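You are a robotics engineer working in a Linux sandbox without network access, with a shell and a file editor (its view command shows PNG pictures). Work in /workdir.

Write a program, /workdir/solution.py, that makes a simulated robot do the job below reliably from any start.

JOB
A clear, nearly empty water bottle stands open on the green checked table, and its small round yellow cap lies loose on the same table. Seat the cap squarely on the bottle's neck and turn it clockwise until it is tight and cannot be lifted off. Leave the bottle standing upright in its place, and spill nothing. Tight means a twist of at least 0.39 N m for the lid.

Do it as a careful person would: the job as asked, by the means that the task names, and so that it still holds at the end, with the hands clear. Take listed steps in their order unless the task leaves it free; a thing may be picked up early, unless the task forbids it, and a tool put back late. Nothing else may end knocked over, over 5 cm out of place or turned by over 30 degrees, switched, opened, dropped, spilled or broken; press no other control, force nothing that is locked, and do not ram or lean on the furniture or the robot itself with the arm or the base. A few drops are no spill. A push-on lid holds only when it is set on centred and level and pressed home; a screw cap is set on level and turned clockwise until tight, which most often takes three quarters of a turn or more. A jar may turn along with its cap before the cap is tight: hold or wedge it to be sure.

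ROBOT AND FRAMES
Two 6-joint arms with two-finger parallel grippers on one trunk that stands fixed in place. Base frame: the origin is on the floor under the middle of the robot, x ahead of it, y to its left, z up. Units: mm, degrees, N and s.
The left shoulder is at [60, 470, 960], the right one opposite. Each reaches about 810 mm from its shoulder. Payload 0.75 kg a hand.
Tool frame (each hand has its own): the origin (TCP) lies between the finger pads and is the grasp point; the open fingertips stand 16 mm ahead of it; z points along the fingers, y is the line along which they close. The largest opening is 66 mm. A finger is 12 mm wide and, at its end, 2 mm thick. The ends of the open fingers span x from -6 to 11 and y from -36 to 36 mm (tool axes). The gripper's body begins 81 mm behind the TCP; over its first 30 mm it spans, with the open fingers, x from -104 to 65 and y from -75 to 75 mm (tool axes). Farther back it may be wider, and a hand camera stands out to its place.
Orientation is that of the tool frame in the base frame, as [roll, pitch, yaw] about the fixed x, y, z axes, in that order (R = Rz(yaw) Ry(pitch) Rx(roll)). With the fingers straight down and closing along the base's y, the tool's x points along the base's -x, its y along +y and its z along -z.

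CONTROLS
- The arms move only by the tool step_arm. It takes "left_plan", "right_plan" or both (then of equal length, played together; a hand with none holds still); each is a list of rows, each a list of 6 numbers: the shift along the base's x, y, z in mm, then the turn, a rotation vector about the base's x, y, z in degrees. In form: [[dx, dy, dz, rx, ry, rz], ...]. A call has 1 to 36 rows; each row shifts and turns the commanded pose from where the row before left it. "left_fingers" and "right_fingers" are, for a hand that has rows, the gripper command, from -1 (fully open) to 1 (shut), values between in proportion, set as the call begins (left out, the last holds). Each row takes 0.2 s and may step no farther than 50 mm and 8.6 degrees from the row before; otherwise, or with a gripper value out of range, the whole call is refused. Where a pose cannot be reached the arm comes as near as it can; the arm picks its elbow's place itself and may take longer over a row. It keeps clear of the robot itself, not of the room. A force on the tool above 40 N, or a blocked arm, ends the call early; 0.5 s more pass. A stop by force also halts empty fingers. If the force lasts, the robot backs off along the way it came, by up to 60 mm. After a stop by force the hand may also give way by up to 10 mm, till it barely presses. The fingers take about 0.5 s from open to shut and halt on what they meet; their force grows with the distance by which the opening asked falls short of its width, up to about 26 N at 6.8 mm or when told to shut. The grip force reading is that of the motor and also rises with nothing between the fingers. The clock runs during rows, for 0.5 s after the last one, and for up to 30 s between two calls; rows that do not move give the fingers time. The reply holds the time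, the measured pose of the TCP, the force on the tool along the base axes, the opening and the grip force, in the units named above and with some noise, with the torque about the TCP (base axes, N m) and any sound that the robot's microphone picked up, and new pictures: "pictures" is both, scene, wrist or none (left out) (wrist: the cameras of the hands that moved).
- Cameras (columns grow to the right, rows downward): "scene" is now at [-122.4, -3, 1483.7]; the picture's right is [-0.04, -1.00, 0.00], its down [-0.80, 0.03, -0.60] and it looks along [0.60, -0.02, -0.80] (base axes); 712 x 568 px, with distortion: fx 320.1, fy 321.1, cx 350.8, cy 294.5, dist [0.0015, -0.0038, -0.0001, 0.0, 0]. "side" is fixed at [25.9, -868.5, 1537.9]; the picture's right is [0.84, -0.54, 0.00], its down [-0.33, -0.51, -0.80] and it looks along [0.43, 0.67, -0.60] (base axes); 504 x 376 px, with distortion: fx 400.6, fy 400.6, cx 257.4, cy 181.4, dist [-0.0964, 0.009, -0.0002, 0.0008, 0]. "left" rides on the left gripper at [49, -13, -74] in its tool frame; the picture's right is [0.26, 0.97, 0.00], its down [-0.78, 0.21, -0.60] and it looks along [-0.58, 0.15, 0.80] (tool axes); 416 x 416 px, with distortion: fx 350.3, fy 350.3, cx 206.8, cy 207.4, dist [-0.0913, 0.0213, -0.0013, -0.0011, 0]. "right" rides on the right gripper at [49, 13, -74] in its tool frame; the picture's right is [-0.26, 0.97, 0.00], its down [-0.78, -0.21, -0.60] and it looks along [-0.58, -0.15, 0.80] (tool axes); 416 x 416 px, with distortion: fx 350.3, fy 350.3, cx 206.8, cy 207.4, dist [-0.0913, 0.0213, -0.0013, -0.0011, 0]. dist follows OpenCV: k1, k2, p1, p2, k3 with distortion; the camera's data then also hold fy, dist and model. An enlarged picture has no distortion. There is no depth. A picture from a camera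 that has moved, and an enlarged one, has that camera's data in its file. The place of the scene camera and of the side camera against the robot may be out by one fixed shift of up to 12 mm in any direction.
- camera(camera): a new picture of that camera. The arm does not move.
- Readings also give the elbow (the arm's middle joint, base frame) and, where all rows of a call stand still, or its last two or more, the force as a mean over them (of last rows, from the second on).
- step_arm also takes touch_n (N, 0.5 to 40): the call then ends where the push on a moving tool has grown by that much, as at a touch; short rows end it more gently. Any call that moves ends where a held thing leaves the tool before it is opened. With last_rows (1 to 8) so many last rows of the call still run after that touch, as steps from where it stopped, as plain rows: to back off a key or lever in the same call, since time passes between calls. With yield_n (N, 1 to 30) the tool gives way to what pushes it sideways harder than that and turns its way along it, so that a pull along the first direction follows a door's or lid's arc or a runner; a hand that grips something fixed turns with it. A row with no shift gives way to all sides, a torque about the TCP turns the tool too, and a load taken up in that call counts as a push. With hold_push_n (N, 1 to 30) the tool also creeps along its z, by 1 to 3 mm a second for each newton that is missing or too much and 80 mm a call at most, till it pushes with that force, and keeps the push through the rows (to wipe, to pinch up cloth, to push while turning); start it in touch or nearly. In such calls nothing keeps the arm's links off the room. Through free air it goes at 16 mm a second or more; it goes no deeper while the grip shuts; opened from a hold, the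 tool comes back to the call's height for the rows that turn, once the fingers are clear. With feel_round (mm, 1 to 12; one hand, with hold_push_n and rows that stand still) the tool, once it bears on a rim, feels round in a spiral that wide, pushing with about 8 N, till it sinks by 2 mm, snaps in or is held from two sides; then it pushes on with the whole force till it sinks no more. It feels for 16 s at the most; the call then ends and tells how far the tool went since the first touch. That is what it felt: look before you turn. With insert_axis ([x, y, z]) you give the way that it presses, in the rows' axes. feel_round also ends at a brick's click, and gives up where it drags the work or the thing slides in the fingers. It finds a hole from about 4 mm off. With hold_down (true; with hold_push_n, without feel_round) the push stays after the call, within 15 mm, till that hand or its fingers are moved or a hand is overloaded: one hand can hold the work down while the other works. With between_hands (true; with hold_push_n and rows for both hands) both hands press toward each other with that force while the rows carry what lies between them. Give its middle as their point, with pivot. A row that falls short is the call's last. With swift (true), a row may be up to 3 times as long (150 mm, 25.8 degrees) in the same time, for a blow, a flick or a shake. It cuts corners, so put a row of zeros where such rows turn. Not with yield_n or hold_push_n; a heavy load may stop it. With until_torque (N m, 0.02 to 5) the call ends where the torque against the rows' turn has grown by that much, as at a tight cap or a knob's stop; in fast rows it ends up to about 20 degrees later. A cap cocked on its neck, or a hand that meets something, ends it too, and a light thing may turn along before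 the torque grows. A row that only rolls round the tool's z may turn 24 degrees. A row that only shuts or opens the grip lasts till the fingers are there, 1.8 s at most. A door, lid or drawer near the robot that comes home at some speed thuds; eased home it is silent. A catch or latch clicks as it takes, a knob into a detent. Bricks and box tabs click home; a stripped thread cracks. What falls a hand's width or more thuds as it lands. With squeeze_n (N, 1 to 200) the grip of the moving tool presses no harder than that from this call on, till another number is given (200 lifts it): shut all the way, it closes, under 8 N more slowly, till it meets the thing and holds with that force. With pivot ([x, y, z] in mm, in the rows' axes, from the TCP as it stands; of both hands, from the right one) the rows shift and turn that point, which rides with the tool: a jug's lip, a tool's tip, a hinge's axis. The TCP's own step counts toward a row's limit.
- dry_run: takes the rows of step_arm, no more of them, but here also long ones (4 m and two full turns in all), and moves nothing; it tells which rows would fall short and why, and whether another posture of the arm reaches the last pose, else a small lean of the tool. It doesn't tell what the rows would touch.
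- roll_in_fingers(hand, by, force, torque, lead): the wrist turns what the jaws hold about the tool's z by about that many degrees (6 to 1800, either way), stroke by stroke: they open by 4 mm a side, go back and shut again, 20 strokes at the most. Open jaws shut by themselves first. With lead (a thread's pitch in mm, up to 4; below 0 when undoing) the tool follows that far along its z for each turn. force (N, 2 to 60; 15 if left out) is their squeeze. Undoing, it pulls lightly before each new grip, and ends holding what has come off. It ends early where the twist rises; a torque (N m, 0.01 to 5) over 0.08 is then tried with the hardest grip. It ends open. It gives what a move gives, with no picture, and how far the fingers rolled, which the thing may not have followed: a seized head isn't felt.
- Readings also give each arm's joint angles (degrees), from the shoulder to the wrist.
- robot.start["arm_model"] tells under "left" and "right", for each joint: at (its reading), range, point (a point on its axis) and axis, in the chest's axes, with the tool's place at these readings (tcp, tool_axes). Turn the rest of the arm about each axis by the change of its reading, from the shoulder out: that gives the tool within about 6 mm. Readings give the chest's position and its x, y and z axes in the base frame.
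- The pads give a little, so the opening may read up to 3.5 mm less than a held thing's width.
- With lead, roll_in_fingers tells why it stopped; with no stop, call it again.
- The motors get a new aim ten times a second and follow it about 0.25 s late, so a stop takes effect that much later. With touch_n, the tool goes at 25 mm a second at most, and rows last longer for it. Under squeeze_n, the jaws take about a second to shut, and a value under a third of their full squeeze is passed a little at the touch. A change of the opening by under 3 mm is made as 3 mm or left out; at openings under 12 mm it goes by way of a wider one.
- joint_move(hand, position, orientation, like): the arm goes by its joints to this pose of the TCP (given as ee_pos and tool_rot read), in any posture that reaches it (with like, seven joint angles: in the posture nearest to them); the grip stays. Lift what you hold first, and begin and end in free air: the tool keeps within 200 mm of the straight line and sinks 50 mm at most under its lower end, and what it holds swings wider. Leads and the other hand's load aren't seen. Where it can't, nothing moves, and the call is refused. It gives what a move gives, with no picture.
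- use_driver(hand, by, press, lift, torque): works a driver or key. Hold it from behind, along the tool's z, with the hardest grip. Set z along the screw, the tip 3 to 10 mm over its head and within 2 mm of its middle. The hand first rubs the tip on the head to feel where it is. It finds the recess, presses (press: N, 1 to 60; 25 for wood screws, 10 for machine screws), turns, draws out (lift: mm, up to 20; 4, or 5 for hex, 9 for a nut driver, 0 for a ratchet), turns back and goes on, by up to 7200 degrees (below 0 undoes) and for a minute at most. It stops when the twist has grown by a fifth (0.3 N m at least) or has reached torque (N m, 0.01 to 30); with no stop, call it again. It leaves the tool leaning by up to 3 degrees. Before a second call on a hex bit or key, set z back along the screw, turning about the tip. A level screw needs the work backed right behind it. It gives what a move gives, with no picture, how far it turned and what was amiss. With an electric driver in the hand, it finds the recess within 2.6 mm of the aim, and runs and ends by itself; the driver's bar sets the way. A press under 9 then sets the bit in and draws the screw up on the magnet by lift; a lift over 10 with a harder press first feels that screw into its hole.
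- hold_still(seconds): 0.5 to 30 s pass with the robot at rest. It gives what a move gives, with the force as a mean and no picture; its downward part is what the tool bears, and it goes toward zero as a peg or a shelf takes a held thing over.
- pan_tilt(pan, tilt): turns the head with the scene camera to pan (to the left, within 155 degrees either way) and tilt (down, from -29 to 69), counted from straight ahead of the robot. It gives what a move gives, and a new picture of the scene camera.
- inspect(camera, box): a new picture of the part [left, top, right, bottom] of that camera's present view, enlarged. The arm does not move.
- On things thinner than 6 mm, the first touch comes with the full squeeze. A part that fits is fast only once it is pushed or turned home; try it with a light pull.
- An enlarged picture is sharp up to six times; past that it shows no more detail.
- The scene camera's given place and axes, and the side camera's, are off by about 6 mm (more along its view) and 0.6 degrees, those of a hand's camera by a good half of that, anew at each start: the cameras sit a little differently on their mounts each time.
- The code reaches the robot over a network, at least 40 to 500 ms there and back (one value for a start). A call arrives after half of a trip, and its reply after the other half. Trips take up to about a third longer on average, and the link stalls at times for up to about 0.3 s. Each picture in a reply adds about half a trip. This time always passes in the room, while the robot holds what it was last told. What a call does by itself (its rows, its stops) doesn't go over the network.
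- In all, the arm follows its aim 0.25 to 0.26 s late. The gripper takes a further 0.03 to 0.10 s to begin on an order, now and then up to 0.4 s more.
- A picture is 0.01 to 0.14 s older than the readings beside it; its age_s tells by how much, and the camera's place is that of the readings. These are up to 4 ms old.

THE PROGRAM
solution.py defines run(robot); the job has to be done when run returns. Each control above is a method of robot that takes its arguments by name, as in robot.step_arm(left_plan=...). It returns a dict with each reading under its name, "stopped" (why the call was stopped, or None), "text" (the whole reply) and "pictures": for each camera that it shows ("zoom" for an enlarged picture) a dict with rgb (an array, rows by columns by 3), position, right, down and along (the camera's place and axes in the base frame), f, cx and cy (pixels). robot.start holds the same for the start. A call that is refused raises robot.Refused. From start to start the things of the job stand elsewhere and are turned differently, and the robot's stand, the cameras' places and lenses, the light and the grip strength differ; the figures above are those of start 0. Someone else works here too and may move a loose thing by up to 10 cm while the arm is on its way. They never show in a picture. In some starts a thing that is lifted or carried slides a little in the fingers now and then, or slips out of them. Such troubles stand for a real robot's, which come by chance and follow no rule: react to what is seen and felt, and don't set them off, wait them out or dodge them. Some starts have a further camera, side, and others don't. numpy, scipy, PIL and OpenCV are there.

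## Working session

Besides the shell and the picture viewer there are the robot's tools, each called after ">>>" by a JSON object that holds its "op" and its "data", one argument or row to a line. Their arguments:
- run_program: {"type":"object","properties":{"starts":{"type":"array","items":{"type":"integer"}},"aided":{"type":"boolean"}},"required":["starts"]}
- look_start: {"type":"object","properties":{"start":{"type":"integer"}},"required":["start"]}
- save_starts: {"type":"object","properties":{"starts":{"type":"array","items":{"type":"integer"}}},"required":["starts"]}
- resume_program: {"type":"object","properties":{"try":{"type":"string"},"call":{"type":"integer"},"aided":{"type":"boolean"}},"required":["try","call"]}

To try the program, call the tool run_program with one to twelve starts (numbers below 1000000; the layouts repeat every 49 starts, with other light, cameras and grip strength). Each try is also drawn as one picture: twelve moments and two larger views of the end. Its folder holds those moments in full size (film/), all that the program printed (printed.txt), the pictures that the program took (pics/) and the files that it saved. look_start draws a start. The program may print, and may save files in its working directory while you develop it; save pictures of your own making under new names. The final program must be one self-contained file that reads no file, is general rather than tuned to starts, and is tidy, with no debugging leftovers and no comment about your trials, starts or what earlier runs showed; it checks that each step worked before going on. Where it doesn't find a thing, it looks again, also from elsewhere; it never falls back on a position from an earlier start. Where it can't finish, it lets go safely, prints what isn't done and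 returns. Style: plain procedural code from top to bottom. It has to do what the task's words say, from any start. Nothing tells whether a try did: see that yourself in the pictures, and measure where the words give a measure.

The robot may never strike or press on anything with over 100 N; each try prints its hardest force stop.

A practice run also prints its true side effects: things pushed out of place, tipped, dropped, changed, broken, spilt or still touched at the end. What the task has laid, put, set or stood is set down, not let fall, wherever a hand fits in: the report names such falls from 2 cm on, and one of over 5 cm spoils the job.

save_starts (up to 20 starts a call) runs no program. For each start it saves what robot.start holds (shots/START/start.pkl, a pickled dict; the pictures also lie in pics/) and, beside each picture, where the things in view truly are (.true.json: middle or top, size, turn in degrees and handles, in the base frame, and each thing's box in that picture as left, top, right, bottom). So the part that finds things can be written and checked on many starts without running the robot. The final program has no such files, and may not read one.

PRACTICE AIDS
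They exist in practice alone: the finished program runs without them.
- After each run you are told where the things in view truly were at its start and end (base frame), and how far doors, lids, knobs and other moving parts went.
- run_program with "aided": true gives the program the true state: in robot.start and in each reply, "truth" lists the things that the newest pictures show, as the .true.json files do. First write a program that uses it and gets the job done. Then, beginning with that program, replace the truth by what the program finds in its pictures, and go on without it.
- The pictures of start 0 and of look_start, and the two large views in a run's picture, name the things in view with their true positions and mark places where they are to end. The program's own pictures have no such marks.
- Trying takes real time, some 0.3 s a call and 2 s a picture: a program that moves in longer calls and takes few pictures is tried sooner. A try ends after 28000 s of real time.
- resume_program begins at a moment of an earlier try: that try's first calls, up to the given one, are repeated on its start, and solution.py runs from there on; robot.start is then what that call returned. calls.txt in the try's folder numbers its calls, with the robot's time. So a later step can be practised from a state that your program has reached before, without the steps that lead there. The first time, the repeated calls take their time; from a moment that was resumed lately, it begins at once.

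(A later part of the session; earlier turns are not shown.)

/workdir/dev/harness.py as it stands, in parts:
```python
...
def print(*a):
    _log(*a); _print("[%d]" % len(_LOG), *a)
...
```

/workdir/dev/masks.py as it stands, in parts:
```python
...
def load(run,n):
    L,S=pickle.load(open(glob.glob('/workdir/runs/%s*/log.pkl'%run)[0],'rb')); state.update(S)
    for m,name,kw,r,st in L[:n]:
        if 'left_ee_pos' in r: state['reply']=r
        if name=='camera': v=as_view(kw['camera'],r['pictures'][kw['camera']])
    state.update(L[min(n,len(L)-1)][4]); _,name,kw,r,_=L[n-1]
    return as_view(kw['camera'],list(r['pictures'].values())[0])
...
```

```bash
cd /workdir && cat > dev/ends.py <<'E'
import pickle,sys,glob,numpy as np
for d in sorted(sum([glob.glob('/workdir/runs/%s*'%a) for a in sys.argv[1:]],[])):
    L,S=pickle.load(open(d+'/log.pkl','rb')); seq={}; jumps=[]
    for n,name,kw,r,st in L:
        for t in r.get('truth') or []:
            seq.setdefault(t['name'],[]).append((n,np.array(t['centre']),t.get('yaw'),r.get('left_opening'),r.get('right_opening')))
    b=seq['water bottle']
    for nm,s in seq.items():
        for p,q in zip(s,s[1:]):
            if np.linalg.norm(p[1]-q[1])>12 and (nm not in('water bottle','lid') or all(o is None or o>64 for o in (p[3:]+q[3:] if nm=='lid' else (p[4],q[4])))): jumps.append((nm,q[0],(q[1]-p[1]).tolist()))
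    print(d.split('/')[-1],'shift',(b[-1][1]-b[0][1]).round(),'yaw',(b[-1][2]-b[0][2]+180)%360-180,'calls',len(L),'clock',round([r['clock'] for _,_,_,r,_ in L if 'clock' in r][-1]),jumps or '')
E
python3 dev/ends.py 028 029 030; cat runs/030_start121/printed.txt | tail -30; ls runs/030_start121
```

```text
028_start11 shift [-1. -4.  0.] yaw -11.0 calls 488 clock 715 [('dispenser roller', 106, [-21.0, 126.0, 0.0]), ('dispenser roller', 107, [21.0, -126.0, 0.0]), ('dispenser roller', 107, [-21.0, 126.0, 0.0]), ('dispenser roller', 108, [21.0, -126.0, 0.0]), ('dispenser roller', 108, [-21.0, 126.0, 0.0]), ('dispenser roller', 109, [21.0, -126.0, 0.0]), ('dispenser roller', 109, [-21.0, 126.0, 0.0]), ('dispenser roller', 110, [21.0, -126.0, 0.0]), ('dispenser roller', 110, [-21.0, 126.0, 0.0]), ('dispenser roller', 111, [21.0, -126.0, 0.0]), ('dispenser roller', 111, [-21.0, 126.0, 0.0]), ('dispenser roller', 112, [21.0, -126.0, 0.0]), ('dispenser roller', 112, [-21.0, 126.0, 0.0]), ('dispenser roller', 113, [21.0, -126.0, 0.0]), ('dispenser roller', 113, [-21.0, 126.0, 0.0]), ('dispenser roller', 114, [21.0, -126.0, 0.0]), ('dispenser roller', 114, [-21.0, 126.0, 0.0]), ('dispenser roller', 115, [21.0, -126.0, 0.0]), ('dispenser roller', 115, [-21.0, 126.0, 0.0]), ('dispenser roller', 116, [21.0, -126.0, 0.0]), ('dispenser roller', 116, [-21.0, 126.0, 0.0]), ('dispenser roller', 117, [21.0, -126.0, 0.0]), ('dispenser roller', 117, [-21.0, 126.0, 0.0]), ('dispenser roller', 118, [21.0, -126.0, 0.0]), ('dispenser roller', 118, [-21.0, 126.0, 0.0]), ('dispenser roller', 119, [21.0, -126.0, 0.0]), ('dispenser roller', 119, [-21.0, 126.0, 0.0]), ('dispenser roller', 120, [21.0, -126.0, 0.0]), ('dispenser roller', 120, [-21.0, 126.0, 0.0]), ('dispenser roller', 121, [21.0, -126.0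, 0.0]), ('dispenser roller', 121, [-21.0, 126.0, 0.0]), ('dispenser roller', 122, [21.0, -126.0, 0.0]), ('dispenser roller', 122, [-21.0, 126.0, 0.0]), ('dispenser roller', 130, [21.0, -126.0, 0.0]), ('tape dispenser', 106, [-18.0, 129.0, 0.0]), ('tape dispenser', 107, [18.0, -129.0, 0.0]), ('tape dispenser', 111, [-18.0, 129.0, 0.0]), ('tape dispenser', 112, [18.0, -129.0, 0.0]), ('tape dispenser', 112, [-18.0, 129.0, 0.0]), ('tape dispenser', 113, [18.0, -129.0, 0.0]), ('tape dispenser', 113, [-18.0, 129.0, 0.0]), ('tape dispenser', 114, [18.0, -129.0, 0.0]), ('tape dispenser', 114, [-18.0, 129.0, 0.0]), ('tape dispenser', 115, [18.0, -129.0, 0.0]), ('tape dispenser', 115, [-18.0, 129.0, 0.0]), ('tape dispenser', 116, [18.0, -129.0, 0.0]), ('tape dispenser', 116, [-18.0, 129.0, 0.0]), ('tape dispenser', 117, [18.0, -129.0, 0.0]), ('tape dispenser', 117, [-18.0, 129.0, 0.0]), ('tape dispenser', 118, [18.0, -129.0, 0.0]), ('tape dispenser', 118, [-18.0, 129.0, 0.0]), ('tape dispenser', 119, [18.0, -129.0, 0.0]), ('tape dispenser', 119, [-18.0, 129.0, 0.0]), ('tape dispenser', 120, [18.0, -129.0, 0.0]), ('tape dispenser', 120, [-18.0, 129.0, 0.0]), ('tape dispenser', 121, [18.0, -129.0, 0.0]), ('tape dispenser', 121, [-18.0, 129.0, 0.0]), ('tape dispenser', 122, [18.0, -129.0, 0.0]), ('tape dispenser', 122, [-18.0, 129.0, 0.0]), ('tape dispenser', 123, [18.0, -129.0, 0.0]), ('packing tape roll', 106, [-17.0, 131.0, 0.0]), ('packing tape roll', 107, [17.0, -131.0, 0.0]), ('packing tape roll', 111, [-17.0, 131.0, 0.0]), ('packing tape roll', 112, [17.0, -131.0, 0.0]), ('packing tape roll', 112, [-17.0, 131.0, 0.0]), ('packing tape roll', 113, [17.0, -131.0, 0.0]), ('packing tape roll', 113, [-17.0, 131.0, 0.0]), ('packing tape roll', 114, [17.0, -131.0, 0.0]), ('packing tape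 roll', 114, [-17.0, 131.0, 0.0]), ('packing tape roll', 115, [17.0, -131.0, 0.0]), ('packing tape roll', 115, [-17.0, 131.0, 0.0]), ('packing tape roll', 116, [17.0, -131.0, 0.0]), ('packing tape roll', 116, [-17.0, 131.0, 0.0]), ('packing tape roll', 117, [17.0, -131.0, 0.0]), ('packing tape roll', 117, [-17.0, 131.0, 0.0]), ('packing tape roll', 118, [17.0, -131.0, 0.0]), ('packing tape roll', 118, [-17.0, 131.0, 0.0]), ('packing tape roll', 119, [17.0, -131.0, 0.0]), ('packing tape roll', 119, [-17.0, 131.0, 0.0]), ('packing tape roll', 120, [17.0, -131.0, 0.0]), ('packing tape roll', 120, [-17.0, 131.0, 0.0]), ('packing tape roll', 121, [17.0, -131.0, 0.0]), ('packing tape roll', 121, [-17.0, 131.0, 0.0]), ('packing tape roll', 122, [17.0, -131.0, 0.0]), ('packing tape roll', 122, [-17.0, 131.0, 0.0]), ('packing tape roll', 123, [17.0, -131.0, 0.0])]
028_start17 shift [2. 6. 0.] yaw -6.0 calls 436 clock 787 [('packing tape roll', 61, [-17.0, 131.0, 0.0]), ('packing tape roll', 62, [17.0, -131.0, 0.0]), ('packing tape roll', 62, [-17.0, 131.0, 0.0]), ('packing tape roll', 63, [17.0, -131.0, 0.0]), ('packing tape roll', 63, [-17.0, 131.0, 0.0]), ('packing tape roll', 64, [17.0, -131.0, 0.0]), ('packing tape roll', 64, [-17.0, 131.0, 0.0]), ('packing tape roll', 65, [17.0, -131.0, 0.0]), ('packing tape roll', 65, [-17.0, 131.0, 0.0]), ('packing tape roll', 66, [17.0, -131.0, 0.0]), ('packing tape roll', 66, [-17.0, 131.0, 0.0]), ('packing tape roll', 67, [17.0, -131.0, 0.0]), ('packing tape roll', 67, [-17.0, 131.0, 0.0]), ('packing tape roll', 68, [17.0, -131.0, 0.0]), ('packing tape roll', 68, [-17.0, 131.0, 0.0]), ('packing tape roll', 69, [17.0, -131.0, 0.0]), ('packing tape roll', 69, [-17.0, 131.0, 0.0]), ('packing tape roll', 70, [17.0, -131.0, 0.0]), ('packing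 tape roll', 70, [-17.0, 131.0, 0.0]), ('packing tape roll', 71, [17.0, -131.0, 0.0]), ('packing tape roll', 71, [-17.0, 131.0, 0.0]), ('packing tape roll', 72, [17.0, -131.0, 0.0]), ('packing tape roll', 72, [-17.0, 131.0, 0.0]), ('packing tape roll', 73, [17.0, -131.0, 0.0]), ('packing tape roll', 73, [-17.0, 131.0, 0.0]), ('packing tape roll', 74, [17.0, -131.0, 0.0]), ('packing tape roll', 74, [-17.0, 131.0, 0.0]), ('packing tape roll', 75, [17.0, -131.0, 0.0]), ('packing tape roll', 75, [-17.0, 131.0, 0.0]), ('packing tape roll', 76, [17.0, -131.0, 0.0]), ('packing tape roll', 76, [-17.0, 131.0, 0.0]), ('packing tape roll', 77, [17.0, -131.0, 0.0]), ('packing tape roll', 77, [-17.0, 131.0, 0.0]), ('packing tape roll', 78, [17.0, -131.0, 0.0]), ('packing tape roll', 78, [-17.0, 131.0, 0.0]), ('packing tape roll', 79, [17.0, -131.0, 0.0]), ('packing tape roll', 79, [-17.0, 131.0, 0.0]), ('packing tape roll', 80, [17.0, -131.0, 0.0]), ('packing tape roll', 80, [-17.0, 131.0, 0.0]), ('packing tape roll', 81, [17.0, -131.0, 0.0]), ('packing tape roll', 81, [-17.0, 131.0, 0.0]), ('packing tape roll', 82, [17.0, -131.0, 0.0]), ('packing tape roll', 82, [-17.0, 131.0, 0.0]), ('packing tape roll', 83, [17.0, -131.0, 0.0]), ('packing tape roll', 83, [-17.0, 131.0, 0.0]), ('packing tape roll', 84, [17.0, -131.0, 0.0]), ('packing tape roll', 84, [-17.0, 131.0, 0.0]), ('packing tape roll', 85, [17.0, -131.0, 0.0]), ('packing tape roll', 85, [-17.0, 131.0, 0.0]), ('packing tape roll', 86, [17.0, -131.0, 0.0]), ('packing tape roll', 86, [-17.0, 131.0, 0.0]), ('packing tape roll', 87, [17.0, -131.0, 0.0]), ('packing tape roll', 87, [-17.0, 131.0, 0.0]), ('packing tape roll', 88, [17.0, -131.0, 0.0]), ('packing tape roll', 88, [-17.0, 131.0, 0.0]), ('packing tape roll', 89, [17.0, -131.0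, 0.0]), ('packing tape roll', 89, [-17.0, 131.0, 0.0]), ('packing tape roll', 90, [17.0, -131.0, 0.0]), ('packing tape roll', 90, [-17.0, 131.0, 0.0]), ('packing tape roll', 91, [17.0, -131.0, 0.0]), ('packing tape roll', 91, [-17.0, 131.0, 0.0]), ('packing tape roll', 92, [17.0, -131.0, 0.0]), ('packing tape roll', 92, [-17.0, 131.0, 0.0]), ('packing tape roll', 93, [17.0, -131.0, 0.0]), ('packing tape roll', 93, [-17.0, 131.0, 0.0]), ('packing tape roll', 94, [17.0, -131.0, 0.0]), ('packing tape roll', 94, [-17.0, 131.0, 0.0]), ('packing tape roll', 95, [17.0, -131.0, 0.0]), ('packing tape roll', 95, [-17.0, 131.0, 0.0]), ('packing tape roll', 96, [17.0, -131.0, 0.0]), ('packing tape roll', 96, [-17.0, 131.0, 0.0]), ('packing tape roll', 97, [17.0, -131.0, 0.0]), ('packing tape roll', 97, [-17.0, 131.0, 0.0]), ('packing tape roll', 98, [17.0, -131.0, 0.0]), ('packing tape roll', 98, [-17.0, 131.0, 0.0]), ('packing tape roll', 99, [17.0, -131.0, 0.0]), ('packing tape roll', 99, [-17.0, 131.0, 0.0]), ('packing tape roll', 100, [17.0, -131.0, 0.0]), ('packing tape roll', 100, [-17.0, 131.0, 0.0]), ('packing tape roll', 101, [17.0, -131.0, 0.0]), ('packing tape roll', 101, [-17.0, 131.0, 0.0]), ('packing tape roll', 102, [17.0, -131.0, 0.0]), ('packing tape roll', 102, [-17.0, 131.0, 0.0]), ('packing tape roll', 103, [17.0, -131.0, 0.0]), ('packing tape roll', 103, [-17.0, 131.0, 0.0]), ('packing tape roll', 104, [17.0, -131.0, 0.0]), ('packing tape roll', 104, [-17.0, 131.0, 0.0]), ('packing tape roll', 105, [17.0, -131.0, 0.0]), ('packing tape roll', 105, [-17.0, 131.0, 0.0]), ('packing tape roll', 106, [17.0, -131.0, 0.0]), ('packing tape roll', 106, [-17.0, 131.0, 0.0]), ('packing tape roll', 107, [17.0, -131.0, 0.0]), ('packing tape roll', 107, [-17.0, 131.0, 0.0]),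 ('packing tape roll', 108, [17.0, -131.0, 0.0]), ('packing tape roll', 108, [-17.0, 131.0, 0.0]), ('packing tape roll', 109, [17.0, -131.0, 0.0]), ('packing tape roll', 109, [-17.0, 131.0, 0.0]), ('packing tape roll', 110, [17.0, -131.0, 0.0]), ('packing tape roll', 110, [-17.0, 131.0, 0.0]), ('packing tape roll', 111, [17.0, -131.0, 0.0]), ('packing tape roll', 111, [-17.0, 131.0, 0.0]), ('packing tape roll', 112, [17.0, -131.0, 0.0]), ('packing tape roll', 112, [-17.0, 131.0, 0.0]), ('packing tape roll', 113, [17.0, -131.0, 0.0]), ('packing tape roll', 113, [-17.0, 131.0, 0.0]), ('packing tape roll', 114, [17.0, -131.0, 0.0]), ('packing tape roll', 114, [-17.0, 131.0, 0.0]), ('packing tape roll', 115, [17.0, -131.0, 0.0]), ('packing tape roll', 115, [-17.0, 131.0, 0.0]), ('packing tape roll', 116, [17.0, -131.0, 0.0]), ('packing tape roll', 116, [-17.0, 131.0, 0.0]), ('packing tape roll', 117, [17.0, -131.0, 0.0]), ('packing tape roll', 117, [-17.0, 131.0, 0.0]), ('packing tape roll', 118, [17.0, -131.0, 0.0]), ('packing tape roll', 118, [-17.0, 131.0, 0.0]), ('packing tape roll', 119, [17.0, -131.0, 0.0]), ('packing tape roll', 119, [-17.0, 131.0, 0.0]), ('packing tape roll', 120, [17.0, -131.0, 0.0]), ('packing tape roll', 120, [-17.0, 131.0, 0.0]), ('packing tape roll', 121, [17.0, -131.0, 0.0]), ('packing tape roll', 121, [-17.0, 131.0, 0.0]), ('packing tape roll', 122, [17.0, -131.0, 0.0]), ('packing tape roll', 122, [-17.0, 131.0, 0.0]), ('packing tape roll', 123, [17.0, -131.0, 0.0]), ('packing tape roll', 123, [-17.0, 131.0, 0.0]), ('packing tape roll', 124, [17.0, -131.0, 0.0]), ('packing tape roll', 124, [-17.0, 131.0, 0.0]), ('packing tape roll', 125, [17.0, -131.0, 0.0]), ('packing tape roll', 125, [-17.0, 131.0, 0.0]), ('packing tape roll', 126, [17.0, -131.0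, 0.0]), ('packing tape roll', 126, [-17.0, 131.0, 0.0]), ('packing tape roll', 127, [17.0, -131.0, 0.0]), ('packing tape roll', 127, [-17.0, 131.0, 0.0]), ('packing tape roll', 128, [17.0, -131.0, 0.0]), ('packing tape roll', 128, [-17.0, 131.0, 0.0]), ('packing tape roll', 129, [17.0, -131.0, 0.0]), ('packing tape roll', 129, [-17.0, 131.0, 0.0]), ('packing tape roll', 130, [17.0, -131.0, 0.0]), ('packing tape roll', 130, [-17.0, 131.0, 0.0]), ('packing tape roll', 131, [17.0, -131.0, 0.0]), ('packing tape roll', 131, [-17.0, 131.0, 0.0]), ('packing tape roll', 132, [17.0, -131.0, 0.0]), ('packing tape roll', 132, [-17.0, 131.0, 0.0]), ('packing tape roll', 133, [17.0, -131.0, 0.0]), ('packing tape roll', 133, [-17.0, 131.0, 0.0]), ('packing tape roll', 134, [17.0, -131.0, 0.0]), ('packing tape roll', 134, [-17.0, 131.0, 0.0]), ('packing tape roll', 135, [17.0, -131.0, 0.0]), ('packing tape roll', 135, [-17.0, 131.0, 0.0]), ('packing tape roll', 136, [17.0, -131.0, 0.0]), ('packing tape roll', 136, [-17.0, 131.0, 0.0]), ('packing tape roll', 137, [17.0, -131.0, 0.0]), ('packing tape roll', 137, [-17.0, 131.0, 0.0]), ('packing tape roll', 138, [17.0, -131.0, 0.0]), ('packing tape roll', 138, [-17.0, 131.0, 0.0]), ('packing tape roll', 139, [17.0, -131.0, 0.0]), ('packing tape roll', 139, [-17.0, 131.0, 0.0]), ('packing tape roll', 140, [17.0, -131.0, 0.0]), ('dispenser roller', 69, [-21.0, 127.0, 0.0]), ('dispenser roller', 70, [21.0, -127.0, 0.0]), ('dispenser roller', 72, [-21.0, 127.0, 0.0]), ('dispenser roller', 73, [21.0, -127.0, 0.0]), ('dispenser roller', 73, [-21.0, 127.0, 0.0]), ('dispenser roller', 74, [21.0, -127.0, 0.0]), ('dispenser roller', 74, [-21.0, 127.0, 0.0]), ('dispenser roller', 75, [21.0, -127.0, 0.0]), ('dispenser roller', 75, [-21.0, 127.0, 0.0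]), ('dispenser roller', 76, [21.0, -127.0, 0.0]), ('dispenser roller', 76, [-21.0, 127.0, 0.0]), ('dispenser roller', 77, [21.0, -127.0, 0.0]), ('dispenser roller', 77, [-21.0, 127.0, 0.0]), ('dispenser roller', 78, [21.0, -127.0, 0.0]), ('dispenser roller', 78, [-21.0, 127.0, 0.0]), ('dispenser roller', 79, [21.0, -127.0, 0.0]), ('dispenser roller', 81, [-21.0, 127.0, 0.0]), ('dispenser roller', 82, [21.0, -127.0, 0.0]), ('dispenser roller', 82, [-21.0, 127.0, 0.0]), ('dispenser roller', 83, [21.0, -127.0, 0.0]), ('dispenser roller', 83, [-21.0, 127.0, 0.0]), ('dispenser roller', 84, [21.0, -127.0, 0.0]), ('dispenser roller', 84, [-21.0, 127.0, 0.0]), ('dispenser roller', 85, [21.0, -127.0, 0.0]), ('dispenser roller', 85, [-21.0, 127.0, 0.0]), ('dispenser roller', 86, [21.0, -127.0, 0.0]), ('dispenser roller', 86, [-21.0, 127.0, 0.0]), ('dispenser roller', 87, [21.0, -127.0, 0.0]), ('dispenser roller', 87, [-21.0, 127.0, 0.0]), ('dispenser roller', 88, [21.0, -127.0, 0.0]), ('dispenser roller', 88, [-21.0, 127.0, 0.0]), ('dispenser roller', 89, [21.0, -127.0, 0.0]), ('dispenser roller', 119, [-21.0, 127.0, 0.0]), ('dispenser roller', 120, [21.0, -127.0, 0.0]), ('dispenser roller', 120, [-21.0, 127.0, 0.0]), ('dispenser roller', 121, [21.0, -127.0, 0.0]), ('dispenser roller', 121, [-21.0, 127.0, 0.0]), ('dispenser roller', 122, [21.0, -127.0, 0.0]), ('dispenser roller', 122, [-21.0, 127.0, 0.0]), ('dispenser roller', 123, [21.0, -127.0, 0.0]), ('dispenser roller', 123, [-21.0, 127.0, 0.0]), ('dispenser roller', 124, [21.0, -127.0, 0.0]), ('dispenser roller', 124, [-21.0, 127.0, 0.0]), ('dispenser roller', 125, [21.0, -127.0, 0.0]), ('dispenser roller', 125, [-21.0, 127.0, 0.0]), ('dispenser roller', 126, [21.0, -127.0, 0.0]), ('dispenser roller', 126, [-21.0, 127.0, 0.0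]), ('dispenser roller', 127, [21.0, -127.0, 0.0]), ('dispenser roller', 127, [-21.0, 127.0, 0.0]), ('dispenser roller', 128, [21.0, -127.0, 0.0]), ('dispenser roller', 128, [-21.0, 127.0, 0.0]), ('dispenser roller', 129, [21.0, -127.0, 0.0]), ('dispenser roller', 129, [-21.0, 127.0, 0.0]), ('dispenser roller', 130, [21.0, -127.0, 0.0]), ('dispenser roller', 130, [-21.0, 127.0, 0.0]), ('dispenser roller', 131, [21.0, -127.0, 0.0]), ('dispenser roller', 131, [-21.0, 127.0, 0.0]), ('dispenser roller', 132, [21.0, -127.0, 0.0]), ('dispenser roller', 132, [-21.0, 127.0, 0.0]), ('dispenser roller', 133, [21.0, -127.0, 0.0]), ('dispenser roller', 133, [-21.0, 127.0, 0.0]), ('dispenser roller', 134, [21.0, -127.0, 0.0]), ('dispenser roller', 134, [-21.0, 127.0, 0.0]), ('dispenser roller', 135, [21.0, -127.0, 0.0]), ('dispenser roller', 135, [-21.0, 127.0, 0.0]), ('dispenser roller', 13...
< truncated lines 1-29 >
..., [-18.0, 129.0, 0.0]), ('tape dispenser', 87, [18.0, -129.0, 0.0]), ('tape dispenser', 87, [-18.0, 129.0, 0.0]), ('tape dispenser', 88, [18.0, -129.0, 0.0]), ('tape dispenser', 88, [-18.0, 129.0, 0.0]), ('tape dispenser', 89, [18.0, -129.0, 0.0]), ('tape dispenser', 89, [-18.0, 129.0, 0.0]), ('tape dispenser', 90, [18.0, -129.0, 0.0]), ('tape dispenser', 90, [-18.0, 129.0, 0.0]), ('tape dispenser', 91, [18.0, -129.0, 0.0]), ('tape dispenser', 91, [-18.0, 129.0, 0.0]), ('tape dispenser', 92, [18.0, -129.0, 0.0]), ('tape dispenser', 92, [-18.0, 129.0, 0.0]), ('tape dispenser', 93, [18.0, -129.0, 0.0]), ('tape dispenser', 93, [-18.0, 129.0, 0.0]), ('tape dispenser', 94, [18.0, -129.0, 0.0]), ('tape dispenser', 94, [-18.0, 129.0, 0.0]), ('tape dispenser', 95, [18.0, -129.0, 0.0]), ('tape dispenser', 95, [-18.0, 129.0, 0.0]), ('tape dispenser', 96, [18.0, -129.0, 0.0]),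 ('tape dispenser', 96, [-18.0, 129.0, 0.0]), ('tape dispenser', 97, [18.0, -129.0, 0.0]), ('tape dispenser', 97, [-18.0, 129.0, 0.0]), ('tape dispenser', 98, [18.0, -129.0, 0.0]), ('tape dispenser', 98, [-18.0, 129.0, 0.0]), ('tape dispenser', 99, [18.0, -129.0, 0.0]), ('tape dispenser', 99, [-18.0, 129.0, 0.0]), ('tape dispenser', 100, [18.0, -129.0, 0.0]), ('tape dispenser', 100, [-18.0, 129.0, 0.0]), ('tape dispenser', 101, [18.0, -129.0, 0.0]), ('tape dispenser', 101, [-18.0, 129.0, 0.0]), ('tape dispenser', 102, [18.0, -129.0, 0.0]), ('tape dispenser', 102, [-18.0, 129.0, 0.0]), ('tape dispenser', 103, [18.0, -129.0, 0.0]), ('tape dispenser', 103, [-18.0, 129.0, 0.0]), ('tape dispenser', 104, [18.0, -129.0, 0.0]), ('tape dispenser', 104, [-18.0, 129.0, 0.0]), ('tape dispenser', 105, [18.0, -129.0, 0.0]), ('tape dispenser', 105, [-18.0, 129.0, 0.0]), ('tape dispenser', 106, [18.0, -129.0, 0.0]), ('tape dispenser', 106, [-18.0, 129.0, 0.0]), ('tape dispenser', 107, [18.0, -129.0, 0.0]), ('tape dispenser', 107, [-18.0, 129.0, 0.0]), ('tape dispenser', 108, [18.0, -129.0, 0.0]), ('tape dispenser', 108, [-18.0, 129.0, 0.0]), ('tape dispenser', 109, [18.0, -129.0, 0.0]), ('tape dispenser', 109, [-18.0, 129.0, 0.0]), ('tape dispenser', 110, [18.0, -129.0, 0.0]), ('tape dispenser', 110, [-18.0, 129.0, 0.0]), ('tape dispenser', 111, [18.0, -129.0, 0.0]), ('tape dispenser', 111, [-18.0, 129.0, 0.0]), ('tape dispenser', 112, [18.0, -129.0, 0.0]), ('tape dispenser', 112, [-18.0, 129.0, 0.0]), ('tape dispenser', 113, [18.0, -129.0, 0.0]), ('tape dispenser', 113, [-18.0, 129.0, 0.0]), ('tape dispenser', 114, [18.0, -129.0, 0.0]), ('tape dispenser', 114, [-18.0, 129.0, 0.0]), ('tape dispenser', 115, [18.0, -129.0, 0.0]), ('tape dispenser', 115, [-18.0, 129.0, 0.0]), ('tape dispenser',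 116, [18.0, -129.0, 0.0]), ('tape dispenser', 116, [-18.0, 129.0, 0.0]), ('tape dispenser', 117, [18.0, -129.0, 0.0]), ('tape dispenser', 117, [-18.0, 129.0, 0.0]), ('tape dispenser', 118, [18.0, -129.0, 0.0]), ('tape dispenser', 118, [-18.0, 129.0, 0.0]), ('tape dispenser', 119, [18.0, -129.0, 0.0]), ('tape dispenser', 119, [-18.0, 129.0, 0.0]), ('tape dispenser', 120, [18.0, -129.0, 0.0]), ('tape dispenser', 120, [-18.0, 129.0, 0.0]), ('tape dispenser', 121, [18.0, -129.0, 0.0]), ('tape dispenser', 121, [-18.0, 129.0, 0.0]), ('tape dispenser', 122, [18.0, -129.0, 0.0]), ('tape dispenser', 122, [-18.0, 129.0, 0.0]), ('tape dispenser', 123, [18.0, -129.0, 0.0]), ('tape dispenser', 123, [-18.0, 129.0, 0.0]), ('tape dispenser', 124, [18.0, -129.0, 0.0]), ('tape dispenser', 124, [-18.0, 129.0, 0.0]), ('tape dispenser', 125, [18.0, -129.0, 0.0]), ('tape dispenser', 125, [-18.0, 129.0, 0.0]), ('tape dispenser', 126, [18.0, -129.0, 0.0]), ('tape dispenser', 126, [-18.0, 129.0, 0.0]), ('tape dispenser', 127, [18.0, -129.0, 0.0]), ('tape dispenser', 127, [-18.0, 129.0, 0.0]), ('tape dispenser', 128, [18.0, -129.0, 0.0]), ('tape dispenser', 128, [-18.0, 129.0, 0.0]), ('tape dispenser', 129, [18.0, -129.0, 0.0]), ('tape dispenser', 129, [-18.0, 129.0, 0.0]), ('tape dispenser', 130, [18.0, -129.0, 0.0]), ('tape dispenser', 130, [-18.0, 129.0, 0.0]), ('tape dispenser', 131, [18.0, -129.0, 0.0]), ('tape dispenser', 131, [-18.0, 129.0, 0.0]), ('tape dispenser', 132, [18.0, -129.0, 0.0]), ('tape dispenser', 132, [-18.0, 129.0, 0.0]), ('tape dispenser', 133, [18.0, -129.0, 0.0]), ('tape dispenser', 133, [-18.0, 129.0, 0.0]), ('tape dispenser', 134, [18.0, -129.0, 0.0]), ('tape dispenser', 134, [-18.0, 129.0, 0.0]), ('tape dispenser', 135, [18.0, -129.0, 0.0]), ('tape dispenser', 135, [-18.0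, 129.0, 0.0]), ('tape dispenser', 136, [18.0, -129.0, 0.0]), ('tape dispenser', 136, [-18.0, 129.0, 0.0]), ('tape dispenser', 137, [18.0, -129.0, 0.0]), ('tape dispenser', 137, [-18.0, 129.0, 0.0]), ('tape dispenser', 138, [18.0, -129.0, 0.0]), ('tape dispenser', 138, [-18.0, 129.0, 0.0]), ('tape dispenser', 139, [18.0, -129.0, 0.0]), ('tape dispenser', 139, [-18.0, 129.0, 0.0]), ('tape dispenser', 140, [18.0, -129.0, 0.0]), ('tape dispenser', 140, [-18.0, 129.0, 0.0]), ('tape dispenser', 141, [18.0, -129.0, 0.0]), ('tape dispenser', 141, [-18.0, 129.0, 0.0]), ('tape dispenser', 142, [18.0, -129.0, 0.0]), ('tape dispenser', 142, [-18.0, 129.0, 0.0]), ('tape dispenser', 143, [18.0, -129.0, 0.0]), ('tape dispenser', 143, [-18.0, 129.0, 0.0]), ('tape dispenser', 144, [18.0, -129.0, 0.0]), ('tape dispenser', 144, [-18.0, 129.0, 0.0]), ('tape dispenser', 145, [18.0, -129.0, 0.0]), ('tape dispenser', 145, [-18.0, 129.0, 0.0]), ('tape dispenser', 146, [18.0, -129.0, 0.0]), ('tape dispenser', 146, [-18.0, 129.0, 0.0]), ('tape dispenser', 147, [18.0, -129.0, 0.0]), ('tape dispenser', 147, [-18.0, 129.0, 0.0]), ('tape dispenser', 148, [18.0, -129.0, 0.0]), ('tape dispenser', 148, [-18.0, 129.0, 0.0]), ('tape dispenser', 149, [18.0, -129.0, 0.0]), ('tape dispenser', 185, [-18.0, 129.0, 0.0]), ('tape dispenser', 186, [18.0, -129.0, 0.0]), ('tape dispenser', 186, [-18.0, 129.0, 0.0]), ('tape dispenser', 187, [18.0, -129.0, 0.0]), ('tape dispenser', 187, [-18.0, 129.0, 0.0]), ('tape dispenser', 188, [18.0, -129.0, 0.0]), ('tape dispenser', 188, [-18.0, 129.0, 0.0]), ('tape dispenser', 189, [18.0, -129.0, 0.0]), ('tape dispenser', 189, [-18.0, 129.0, 0.0]), ('tape dispenser', 190, [18.0, -129.0, 0.0]), ('tape dispenser', 190, [-18.0, 129.0, 0.0]), ('tape dispenser', 191, [18.0, -129.0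, 0.0]), ('tape dispenser', 191, [-18.0, 129.0, 0.0]), ('tape dispenser', 192, [18.0, -129.0, 0.0]), ('tape dispenser', 192, [-18.0, 129.0, 0.0]), ('tape dispenser', 193, [18.0, -129.0, 0.0]), ('tape dispenser', 193, [-18.0, 129.0, 0.0]), ('tape dispenser', 194, [18.0, -129.0, 0.0]), ('tape dispenser', 194, [-18.0, 129.0, 0.0]), ('tape dispenser', 195, [18.0, -129.0, 0.0]), ('tape dispenser', 195, [-18.0, 129.0, 0.0]), ('tape dispenser', 196, [18.0, -129.0, 0.0]), ('tape dispenser', 196, [-18.0, 129.0, 0.0]), ('tape dispenser', 197, [18.0, -129.0, 0.0]), ('tape dispenser', 197, [-18.0, 129.0, 0.0]), ('tape dispenser', 198, [18.0, -129.0, 0.0]), ('tape dispenser', 198, [-18.0, 129.0, 0.0]), ('tape dispenser', 199, [18.0, -129.0, 0.0]), ('tape dispenser', 199, [-18.0, 129.0, 0.0]), ('tape dispenser', 200, [18.0, -129.0, 0.0]), ('tape dispenser', 200, [-18.0, 129.0, 0.0]), ('tape dispenser', 201, [18.0, -129.0, 0.0]), ('tape dispenser', 201, [-18.0, 129.0, 0.0]), ('tape dispenser', 202, [18.0, -129.0, 0.0]), ('tape dispenser', 202, [-18.0, 129.0, 0.0]), ('tape dispenser', 203, [18.0, -129.0, 0.0]), ('tape dispenser', 203, [-18.0, 129.0, 0.0]), ('tape dispenser', 204, [18.0, -129.0, 0.0]), ('tape dispenser', 204, [-18.0, 129.0, 0.0]), ('tape dispenser', 205, [18.0, -129.0, 0.0]), ('tape dispenser', 205, [-18.0, 129.0, 0.0]), ('tape dispenser', 206, [18.0, -129.0, 0.0]), ('tape dispenser', 206, [-18.0, 129.0, 0.0]), ('tape dispenser', 207, [18.0, -129.0, 0.0]), ('tape dispenser', 207, [-18.0, 129.0, 0.0]), ('tape dispenser', 208, [18.0, -129.0, 0.0]), ('tape dispenser', 208, [-18.0, 129.0, 0.0]), ('tape dispenser', 209, [18.0, -129.0, 0.0]), ('tape dispenser', 209, [-18.0, 129.0, 0.0]), ('tape dispenser', 210, [18.0, -129.0, 0.0]), ('tape dispenser', 210, [-18.0, 129.0, 0.0]),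 ('tape dispenser', 211, [18.0, -129.0, 0.0]), ('tape dispenser', 211, [-18.0, 129.0, 0.0]), ('tape dispenser', 212, [18.0, -129.0, 0.0]), ('tape dispenser', 212, [-18.0, 129.0, 0.0]), ('tape dispenser', 213, [18.0, -129.0, 0.0]), ('tape dispenser', 213, [-18.0, 129.0, 0.0]), ('tape dispenser', 214, [18.0, -129.0, 0.0]), ('tape dispenser', 214, [-18.0, 129.0, 0.0]), ('tape dispenser', 215, [18.0, -129.0, 0.0]), ('tape dispenser', 215, [-18.0, 129.0, 0.0]), ('tape dispenser', 216, [18.0, -129.0, 0.0]), ('tape dispenser', 216, [-18.0, 129.0, 0.0]), ('tape dispenser', 217, [18.0, -129.0, 0.0]), ('tape dispenser', 217, [-18.0, 129.0, 0.0]), ('tape dispenser', 218, [18.0, -129.0, 0.0]), ('tape dispenser', 218, [-18.0, 129.0, 0.0]), ('tape dispenser', 219, [18.0, -129.0, 0.0]), ('tape dispenser', 219, [-18.0, 129.0, 0.0]), ('tape dispenser', 220, [18.0, -129.0, 0.0]), ('tape dispenser', 220, [-18.0, 129.0, 0.0]), ('tape dispenser', 221, [18.0, -129.0, 0.0]), ('tape dispenser', 221, [-18.0, 129.0, 0.0]), ('tape dispenser', 222, [18.0, -129.0, 0.0]), ('tape dispenser', 222, [-18.0, 129.0, 0.0]), ('tape dispenser', 223, [18.0, -129.0, 0.0]), ('tape dispenser', 223, [-18.0, 129.0, 0.0]), ('tape dispenser', 224, [18.0, -129.0, 0.0]), ('tape dispenser', 224, [-18.0, 129.0, 0.0]), ('tape dispenser', 225, [18.0, -129.0, 0.0]), ('tape dispenser', 225, [-18.0, 129.0, 0.0]), ('tape dispenser', 226, [18.0, -129.0, 0.0]), ('tape dispenser', 226, [-18.0, 129.0, 0.0]), ('tape dispenser', 227, [18.0, -129.0, 0.0])]
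030_start126 shift [ 2. -1.  0.] yaw -3.0 calls 303 clock 438 [('packing tape roll', 75, [-17.0, 131.0, 0.0]), ('packing tape roll', 76, [17.0, -131.0, 0.0]), ('packing tape roll', 83, [-17.0, 131.0, 0.0]), ('packing tape roll', 84, [17.0, -131.0, 0.0]), ('packing tape roll', 84, [-17.0, 131.0, 0.0]), ('packing tape roll', 85, [17.0, -131.0, 0.0]), ('packing tape roll', 85, [-17.0, 131.0, 0.0]), ('packing tape roll', 86, [17.0, -131.0, 0.0]), ('packing tape roll', 86, [-17.0, 131.0, 0.0]), ('packing tape roll', 87, [17.0, -131.0, 0.0]), ('packing tape roll', 87, [-17.0, 131.0, 0.0]), ('packing tape roll', 88, [17.0, -131.0, 0.0]), ('packing tape roll', 88, [-17.0, 131.0, 0.0]), ('packing tape roll', 89, [17.0, -131.0, 0.0]), ('packing tape roll', 89, [-17.0, 131.0, 0.0]), ('packing tape roll', 90, [17.0, -131.0, 0.0]), ('packing tape roll', 90, [-17.0, 131.0, 0.0]), ('packing tape roll', 91, [17.0, -131.0, 0.0]), ('packing tape roll', 91, [-17.0, 131.0, 0.0]), ('packing tape roll', 92, [17.0, -131.0, 0.0]), ('packing tape roll', 92, [-17.0, 131.0, 0.0]), ('packing tape roll', 93, [17.0, -131.0, 0.0]), ('dispenser roller', 75, [-21.0, 127.0, 0.0]), ('dispenser roller', 76, [21.0, -127.0, 0.0]), ('dispenser roller', 76, [-21.0, 127.0, 0.0]), ('dispenser roller', 77, [21.0, -127.0, 0.0]), ('dispenser roller', 77, [-21.0, 127.0, 0.0]), ('dispenser roller', 78, [21.0, -127.0, 0.0]), ('dispenser roller', 78, [-21.0, 127.0, 0.0]), ('dispenser roller', 79, [21.0, -127.0, 0.0]), ('dispenser roller', 79, [-21.0, 127.0, 0.0]), ('dispenser roller', 80, [21.0, -127.0, 0.0]), ('dispenser roller', 80, [-21.0, 127.0, 0.0]), ('dispenser roller', 81, [21.0, -127.0, 0.0]), ('dispenser roller', 81, [-21.0, 127.0, 0.0]), ('dispenser roller', 82, [21.0, -127.0, 0.0]), ('dispenser roller', 82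, [-21.0, 127.0, 0.0]), ('dispenser roller', 83, [21.0, -127.0, 0.0]), ('dispenser roller', 83, [-21.0, 127.0, 0.0]), ('dispenser roller', 84, [21.0, -127.0, 0.0]), ('dispenser roller', 84, [-21.0, 127.0, 0.0]), ('dispenser roller', 85, [21.0, -127.0, 0.0]), ('dispenser roller', 85, [-21.0, 127.0, 0.0]), ('dispenser roller', 86, [21.0, -127.0, 0.0]), ('dispenser roller', 86, [-21.0, 127.0, 0.0]), ('dispenser roller', 87, [21.0, -127.0, 0.0]), ('dispenser roller', 87, [-21.0, 127.0, 0.0]), ('dispenser roller', 88, [21.0, -127.0, 0.0]), ('dispenser roller', 88, [-21.0, 127.0, 0.0]), ('dispenser roller', 89, [21.0, -127.0, 0.0]), ('dispenser roller', 89, [-21.0, 127.0, 0.0]), ('dispenser roller', 90, [21.0, -127.0, 0.0]), ('dispenser roller', 90, [-21.0, 127.0, 0.0]), ('dispenser roller', 91, [21.0, -127.0, 0.0]), ('dispenser roller', 91, [-21.0, 127.0, 0.0]), ('dispenser roller', 92, [21.0, -127.0, 0.0]), ('dispenser roller', 92, [-21.0, 127.0, 0.0]), ('dispenser roller', 114, [21.0, -127.0, 0.0]), ('dispenser roller', 204, [-21.0, 127.0, 0.0]), ('dispenser roller', 205, [21.0, -127.0, 0.0]), ('dispenser roller', 205, [-21.0, 127.0, 0.0]), ('dispenser roller', 206, [21.0, -127.0, 0.0]), ('dispenser roller', 206, [-21.0, 127.0, 0.0]), ('dispenser roller', 207, [21.0, -127.0, 0.0]), ('dispenser roller', 237, [-21.0, 127.0, 0.0]), ('dispenser roller', 238, [21.0, -127.0, 0.0]), ('dispenser roller', 238, [-21.0, 127.0, 0.0]), ('dispenser roller', 239, [21.0, -127.0, 0.0]), ('dispenser roller', 239, [-21.0, 127.0, 0.0]), ('dispenser roller', 240, [21.0, -127.0, 0.0]), ('dispenser roller', 240, [-21.0, 127.0, 0.0]), ('dispenser roller', 241, [21.0, -127.0, 0.0]), ('dispenser roller', 241, [-21.0, 127.0, 0.0]), ('dispenser roller', 242, [21.0, -127.0, 0.0]), ('dispenser roller',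 242, [-21.0, 127.0, 0.0]), ('dispenser roller', 243, [21.0, -127.0, 0.0]), ('dispenser roller', 243, [-21.0, 127.0, 0.0]), ('dispenser roller', 244, [21.0, -127.0, 0.0]), ('tape dispenser', 75, [-18.0, 129.0, 0.0]), ('tape dispenser', 76, [18.0, -129.0, 0.0]), ('tape dispenser', 80, [-18.0, 129.0, 0.0]), ('tape dispenser', 81, [18.0, -129.0, 0.0]), ('tape dispenser', 81, [-18.0, 129.0, 0.0]), ('tape dispenser', 82, [18.0, -129.0, 0.0]), ('tape dispenser', 82, [-18.0, 129.0, 0.0]), ('tape dispenser', 83, [18.0, -129.0, 0.0]), ('tape dispenser', 83, [-18.0, 129.0, 0.0]), ('tape dispenser', 84, [18.0, -129.0, 0.0]), ('tape dispenser', 84, [-18.0, 129.0, 0.0]), ('tape dispenser', 85, [18.0, -129.0, 0.0]), ('tape dispenser', 85, [-18.0, 129.0, 0.0]), ('tape dispenser', 86, [18.0, -129.0, 0.0]), ('tape dispenser', 86, [-18.0, 129.0, 0.0]), ('tape dispenser', 87, [18.0, -129.0, 0.0]), ('tape dispenser', 87, [-18.0, 129.0, 0.0]), ('tape dispenser', 88, [18.0, -129.0, 0.0]), ('tape dispenser', 88, [-18.0, 129.0, 0.0]), ('tape dispenser', 89, [18.0, -129.0, 0.0]), ('tape dispenser', 89, [-18.0, 129.0, 0.0]), ('tape dispenser', 90, [18.0, -129.0, 0.0]), ('tape dispenser', 90, [-18.0, 129.0, 0.0]), ('tape dispenser', 91, [18.0, -129.0, 0.0]), ('tape dispenser', 91, [-18.0, 129.0, 0.0]), ('tape dispenser', 92, [18.0, -129.0, 0.0]), ('tape dispenser', 92, [-18.0, 129.0, 0.0]), ('tape dispenser', 94, [18.0, -129.0, 0.0])]
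[40] Carrying the bottle again: the bottle has slid in the fingers
[89] Carrying the bottle again: the bottle has slid in the fingers
[296] The cap is tight, with 0.52 N m.
[343] Carrying the bottle again: the bottle has slid in the fingers
[421] The capped bottle stands in its place.
calls.txt
film
film.png
full.txt
log.pkl
pics
printed.txt
solution.py
```

```bash
cd /workdir && cat > dev/ends.py <<'E'
import pickle,sys,glob,numpy as np
for d in sorted(sum([glob.glob('/workdir/runs/%s*'%a) for a in sys.argv[1:]],[])):
    L,S=pickle.load(open(d+'/log.pkl','rb')); seq={}; jumps=[]; high=[]; prev=None
    for n,name,kw,r,st in L:
        for t in r.get('truth') or []:
            if t['name'] in ('water bottle','lid'): seq.setdefault(t['name'],[]).append((n,np.array(t['centre']),t.get('yaw'),r.get('left_opening'),r.get('right_opening')))
        if name=='step_arm':
            b=[t for t in r.get('truth') or [] if t['name']=='water bottle']
            if kw.get('right_fingers')==-1.0 and prev and prev[0]<60 and prev[1] is not None and prev[1]>858.5: high.append((n,int(prev[1]-856)))
            prev=(r['right_opening'],b[0]['centre'][2] if b else None)
    b=seq['water bottle']
    for nm,s in seq.items():
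        for p,q in zip(s,s[1:]):
            if np.linalg.norm(p[1]-q[1])>12 and all(o is not None and o>64 for o in (p[3:]+q[3:] if nm=='lid' else (p[4],q[4]))): jumps.append((nm,q[0],(q[1]-p[1]).tolist()))
    print(d.split('/')[-1],'shift',(b[-1][1]-b[0][1]).round(),'yaw',(b[-1][2]-b[0][2]+180)%360-180,'calls',len(L),'clock',round([r['clock'] for _,_,_,r,_ in L if 'clock' in r][-1]),jumps[:3] or '', ('released high',high) if high else '')
E
python3 dev/ends.py 029 030 | cut -c1-200
```

```text
029_start1 shift [ 0. -1.  0.] yaw -6.0 calls 309 clock 428  
029_start10 shift [1. 7. 0.] yaw -6.0 calls 458 clock 600 [('water bottle', 285, [-23.0, 9.0, -3.0]), ('lid', 285, [-45.0, 18.0, 0.0])] ('released high', [(283, 7)])
029_start12 shift [-2.  1.  0.] yaw -2.0 calls 288 clock 351  
029_start13 shift [2. 3. 0.] yaw -1.0 calls 303 clock 427  ('released high', [(148, 20)])
029_start14 shift [-1.  0.  0.] yaw -7.0 calls 355 clock 458  ('released high', [(207, 19)])
029_start15 shift [1. 2. 0.] yaw -2.0 calls 286 clock 422  
029_start16 shift [-2.  0.  0.] yaw 0.0 calls 286 clock 456  ('released high', [(136, 14)])
029_start17 shift [3. 3. 0.] yaw -4.0 calls 428 clock 636 [('water bottle', 254, [12.0, -3.0, -1.0]), ('water bottle', 354, [-15.0, 5.0, -3.0]), ('lid', 254, [24.0, -5.0, -1.0])] ('released high', [(3
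029_start3 shift [1. 0. 0.] yaw -5.0 calls 336 clock 410  
029_start31 shift [ 1. -1.  0.] yaw -2.0 calls 298 clock 349  
029_start32 shift [1. 2. 0.] yaw -3.0 calls 267 clock 309  ('released high', [(101, 20)])
029_start7 shift [3. 0. 0.] yaw -2.0 calls 285 clock 346  
030_start10 shift [-16.   3.   0.] yaw 19.0 calls 384 clock 494  
030_start116 shift [ 2. -1.  0.] yaw -20.0 calls 328 clock 484  
030_start117 shift [-1.  0.  0.] yaw 0.0 calls 297 clock 331  
030_start118 shift [ 0. -2.  0.] yaw 6.0 calls 379 clock 526  
030_start119 shift [0. 3. 0.] yaw -7.0 calls 307 clock 416  
030_start120 shift [3. 6. 0.] yaw -3.0 calls 255 clock 293  
030_start121 shift [-2.  1.  0.] yaw 10.0 calls 421 clock 678  
030_start122 shift [-1.  0.  0.] yaw -5.0 calls 258 clock 290  
030_start123 shift [-3. -1.  0.] yaw -5.0 calls 672 clock 757  
030_start124 shift [-11.   8.   0.] yaw -7.0 calls 343 clock 576  
030_start125 shift [ 3. -3.  0.] yaw -4.0 calls 324 clock 420  
030_start126 shift [ 2. -1.  0.] yaw -3.0 calls 303 clock 438  
```

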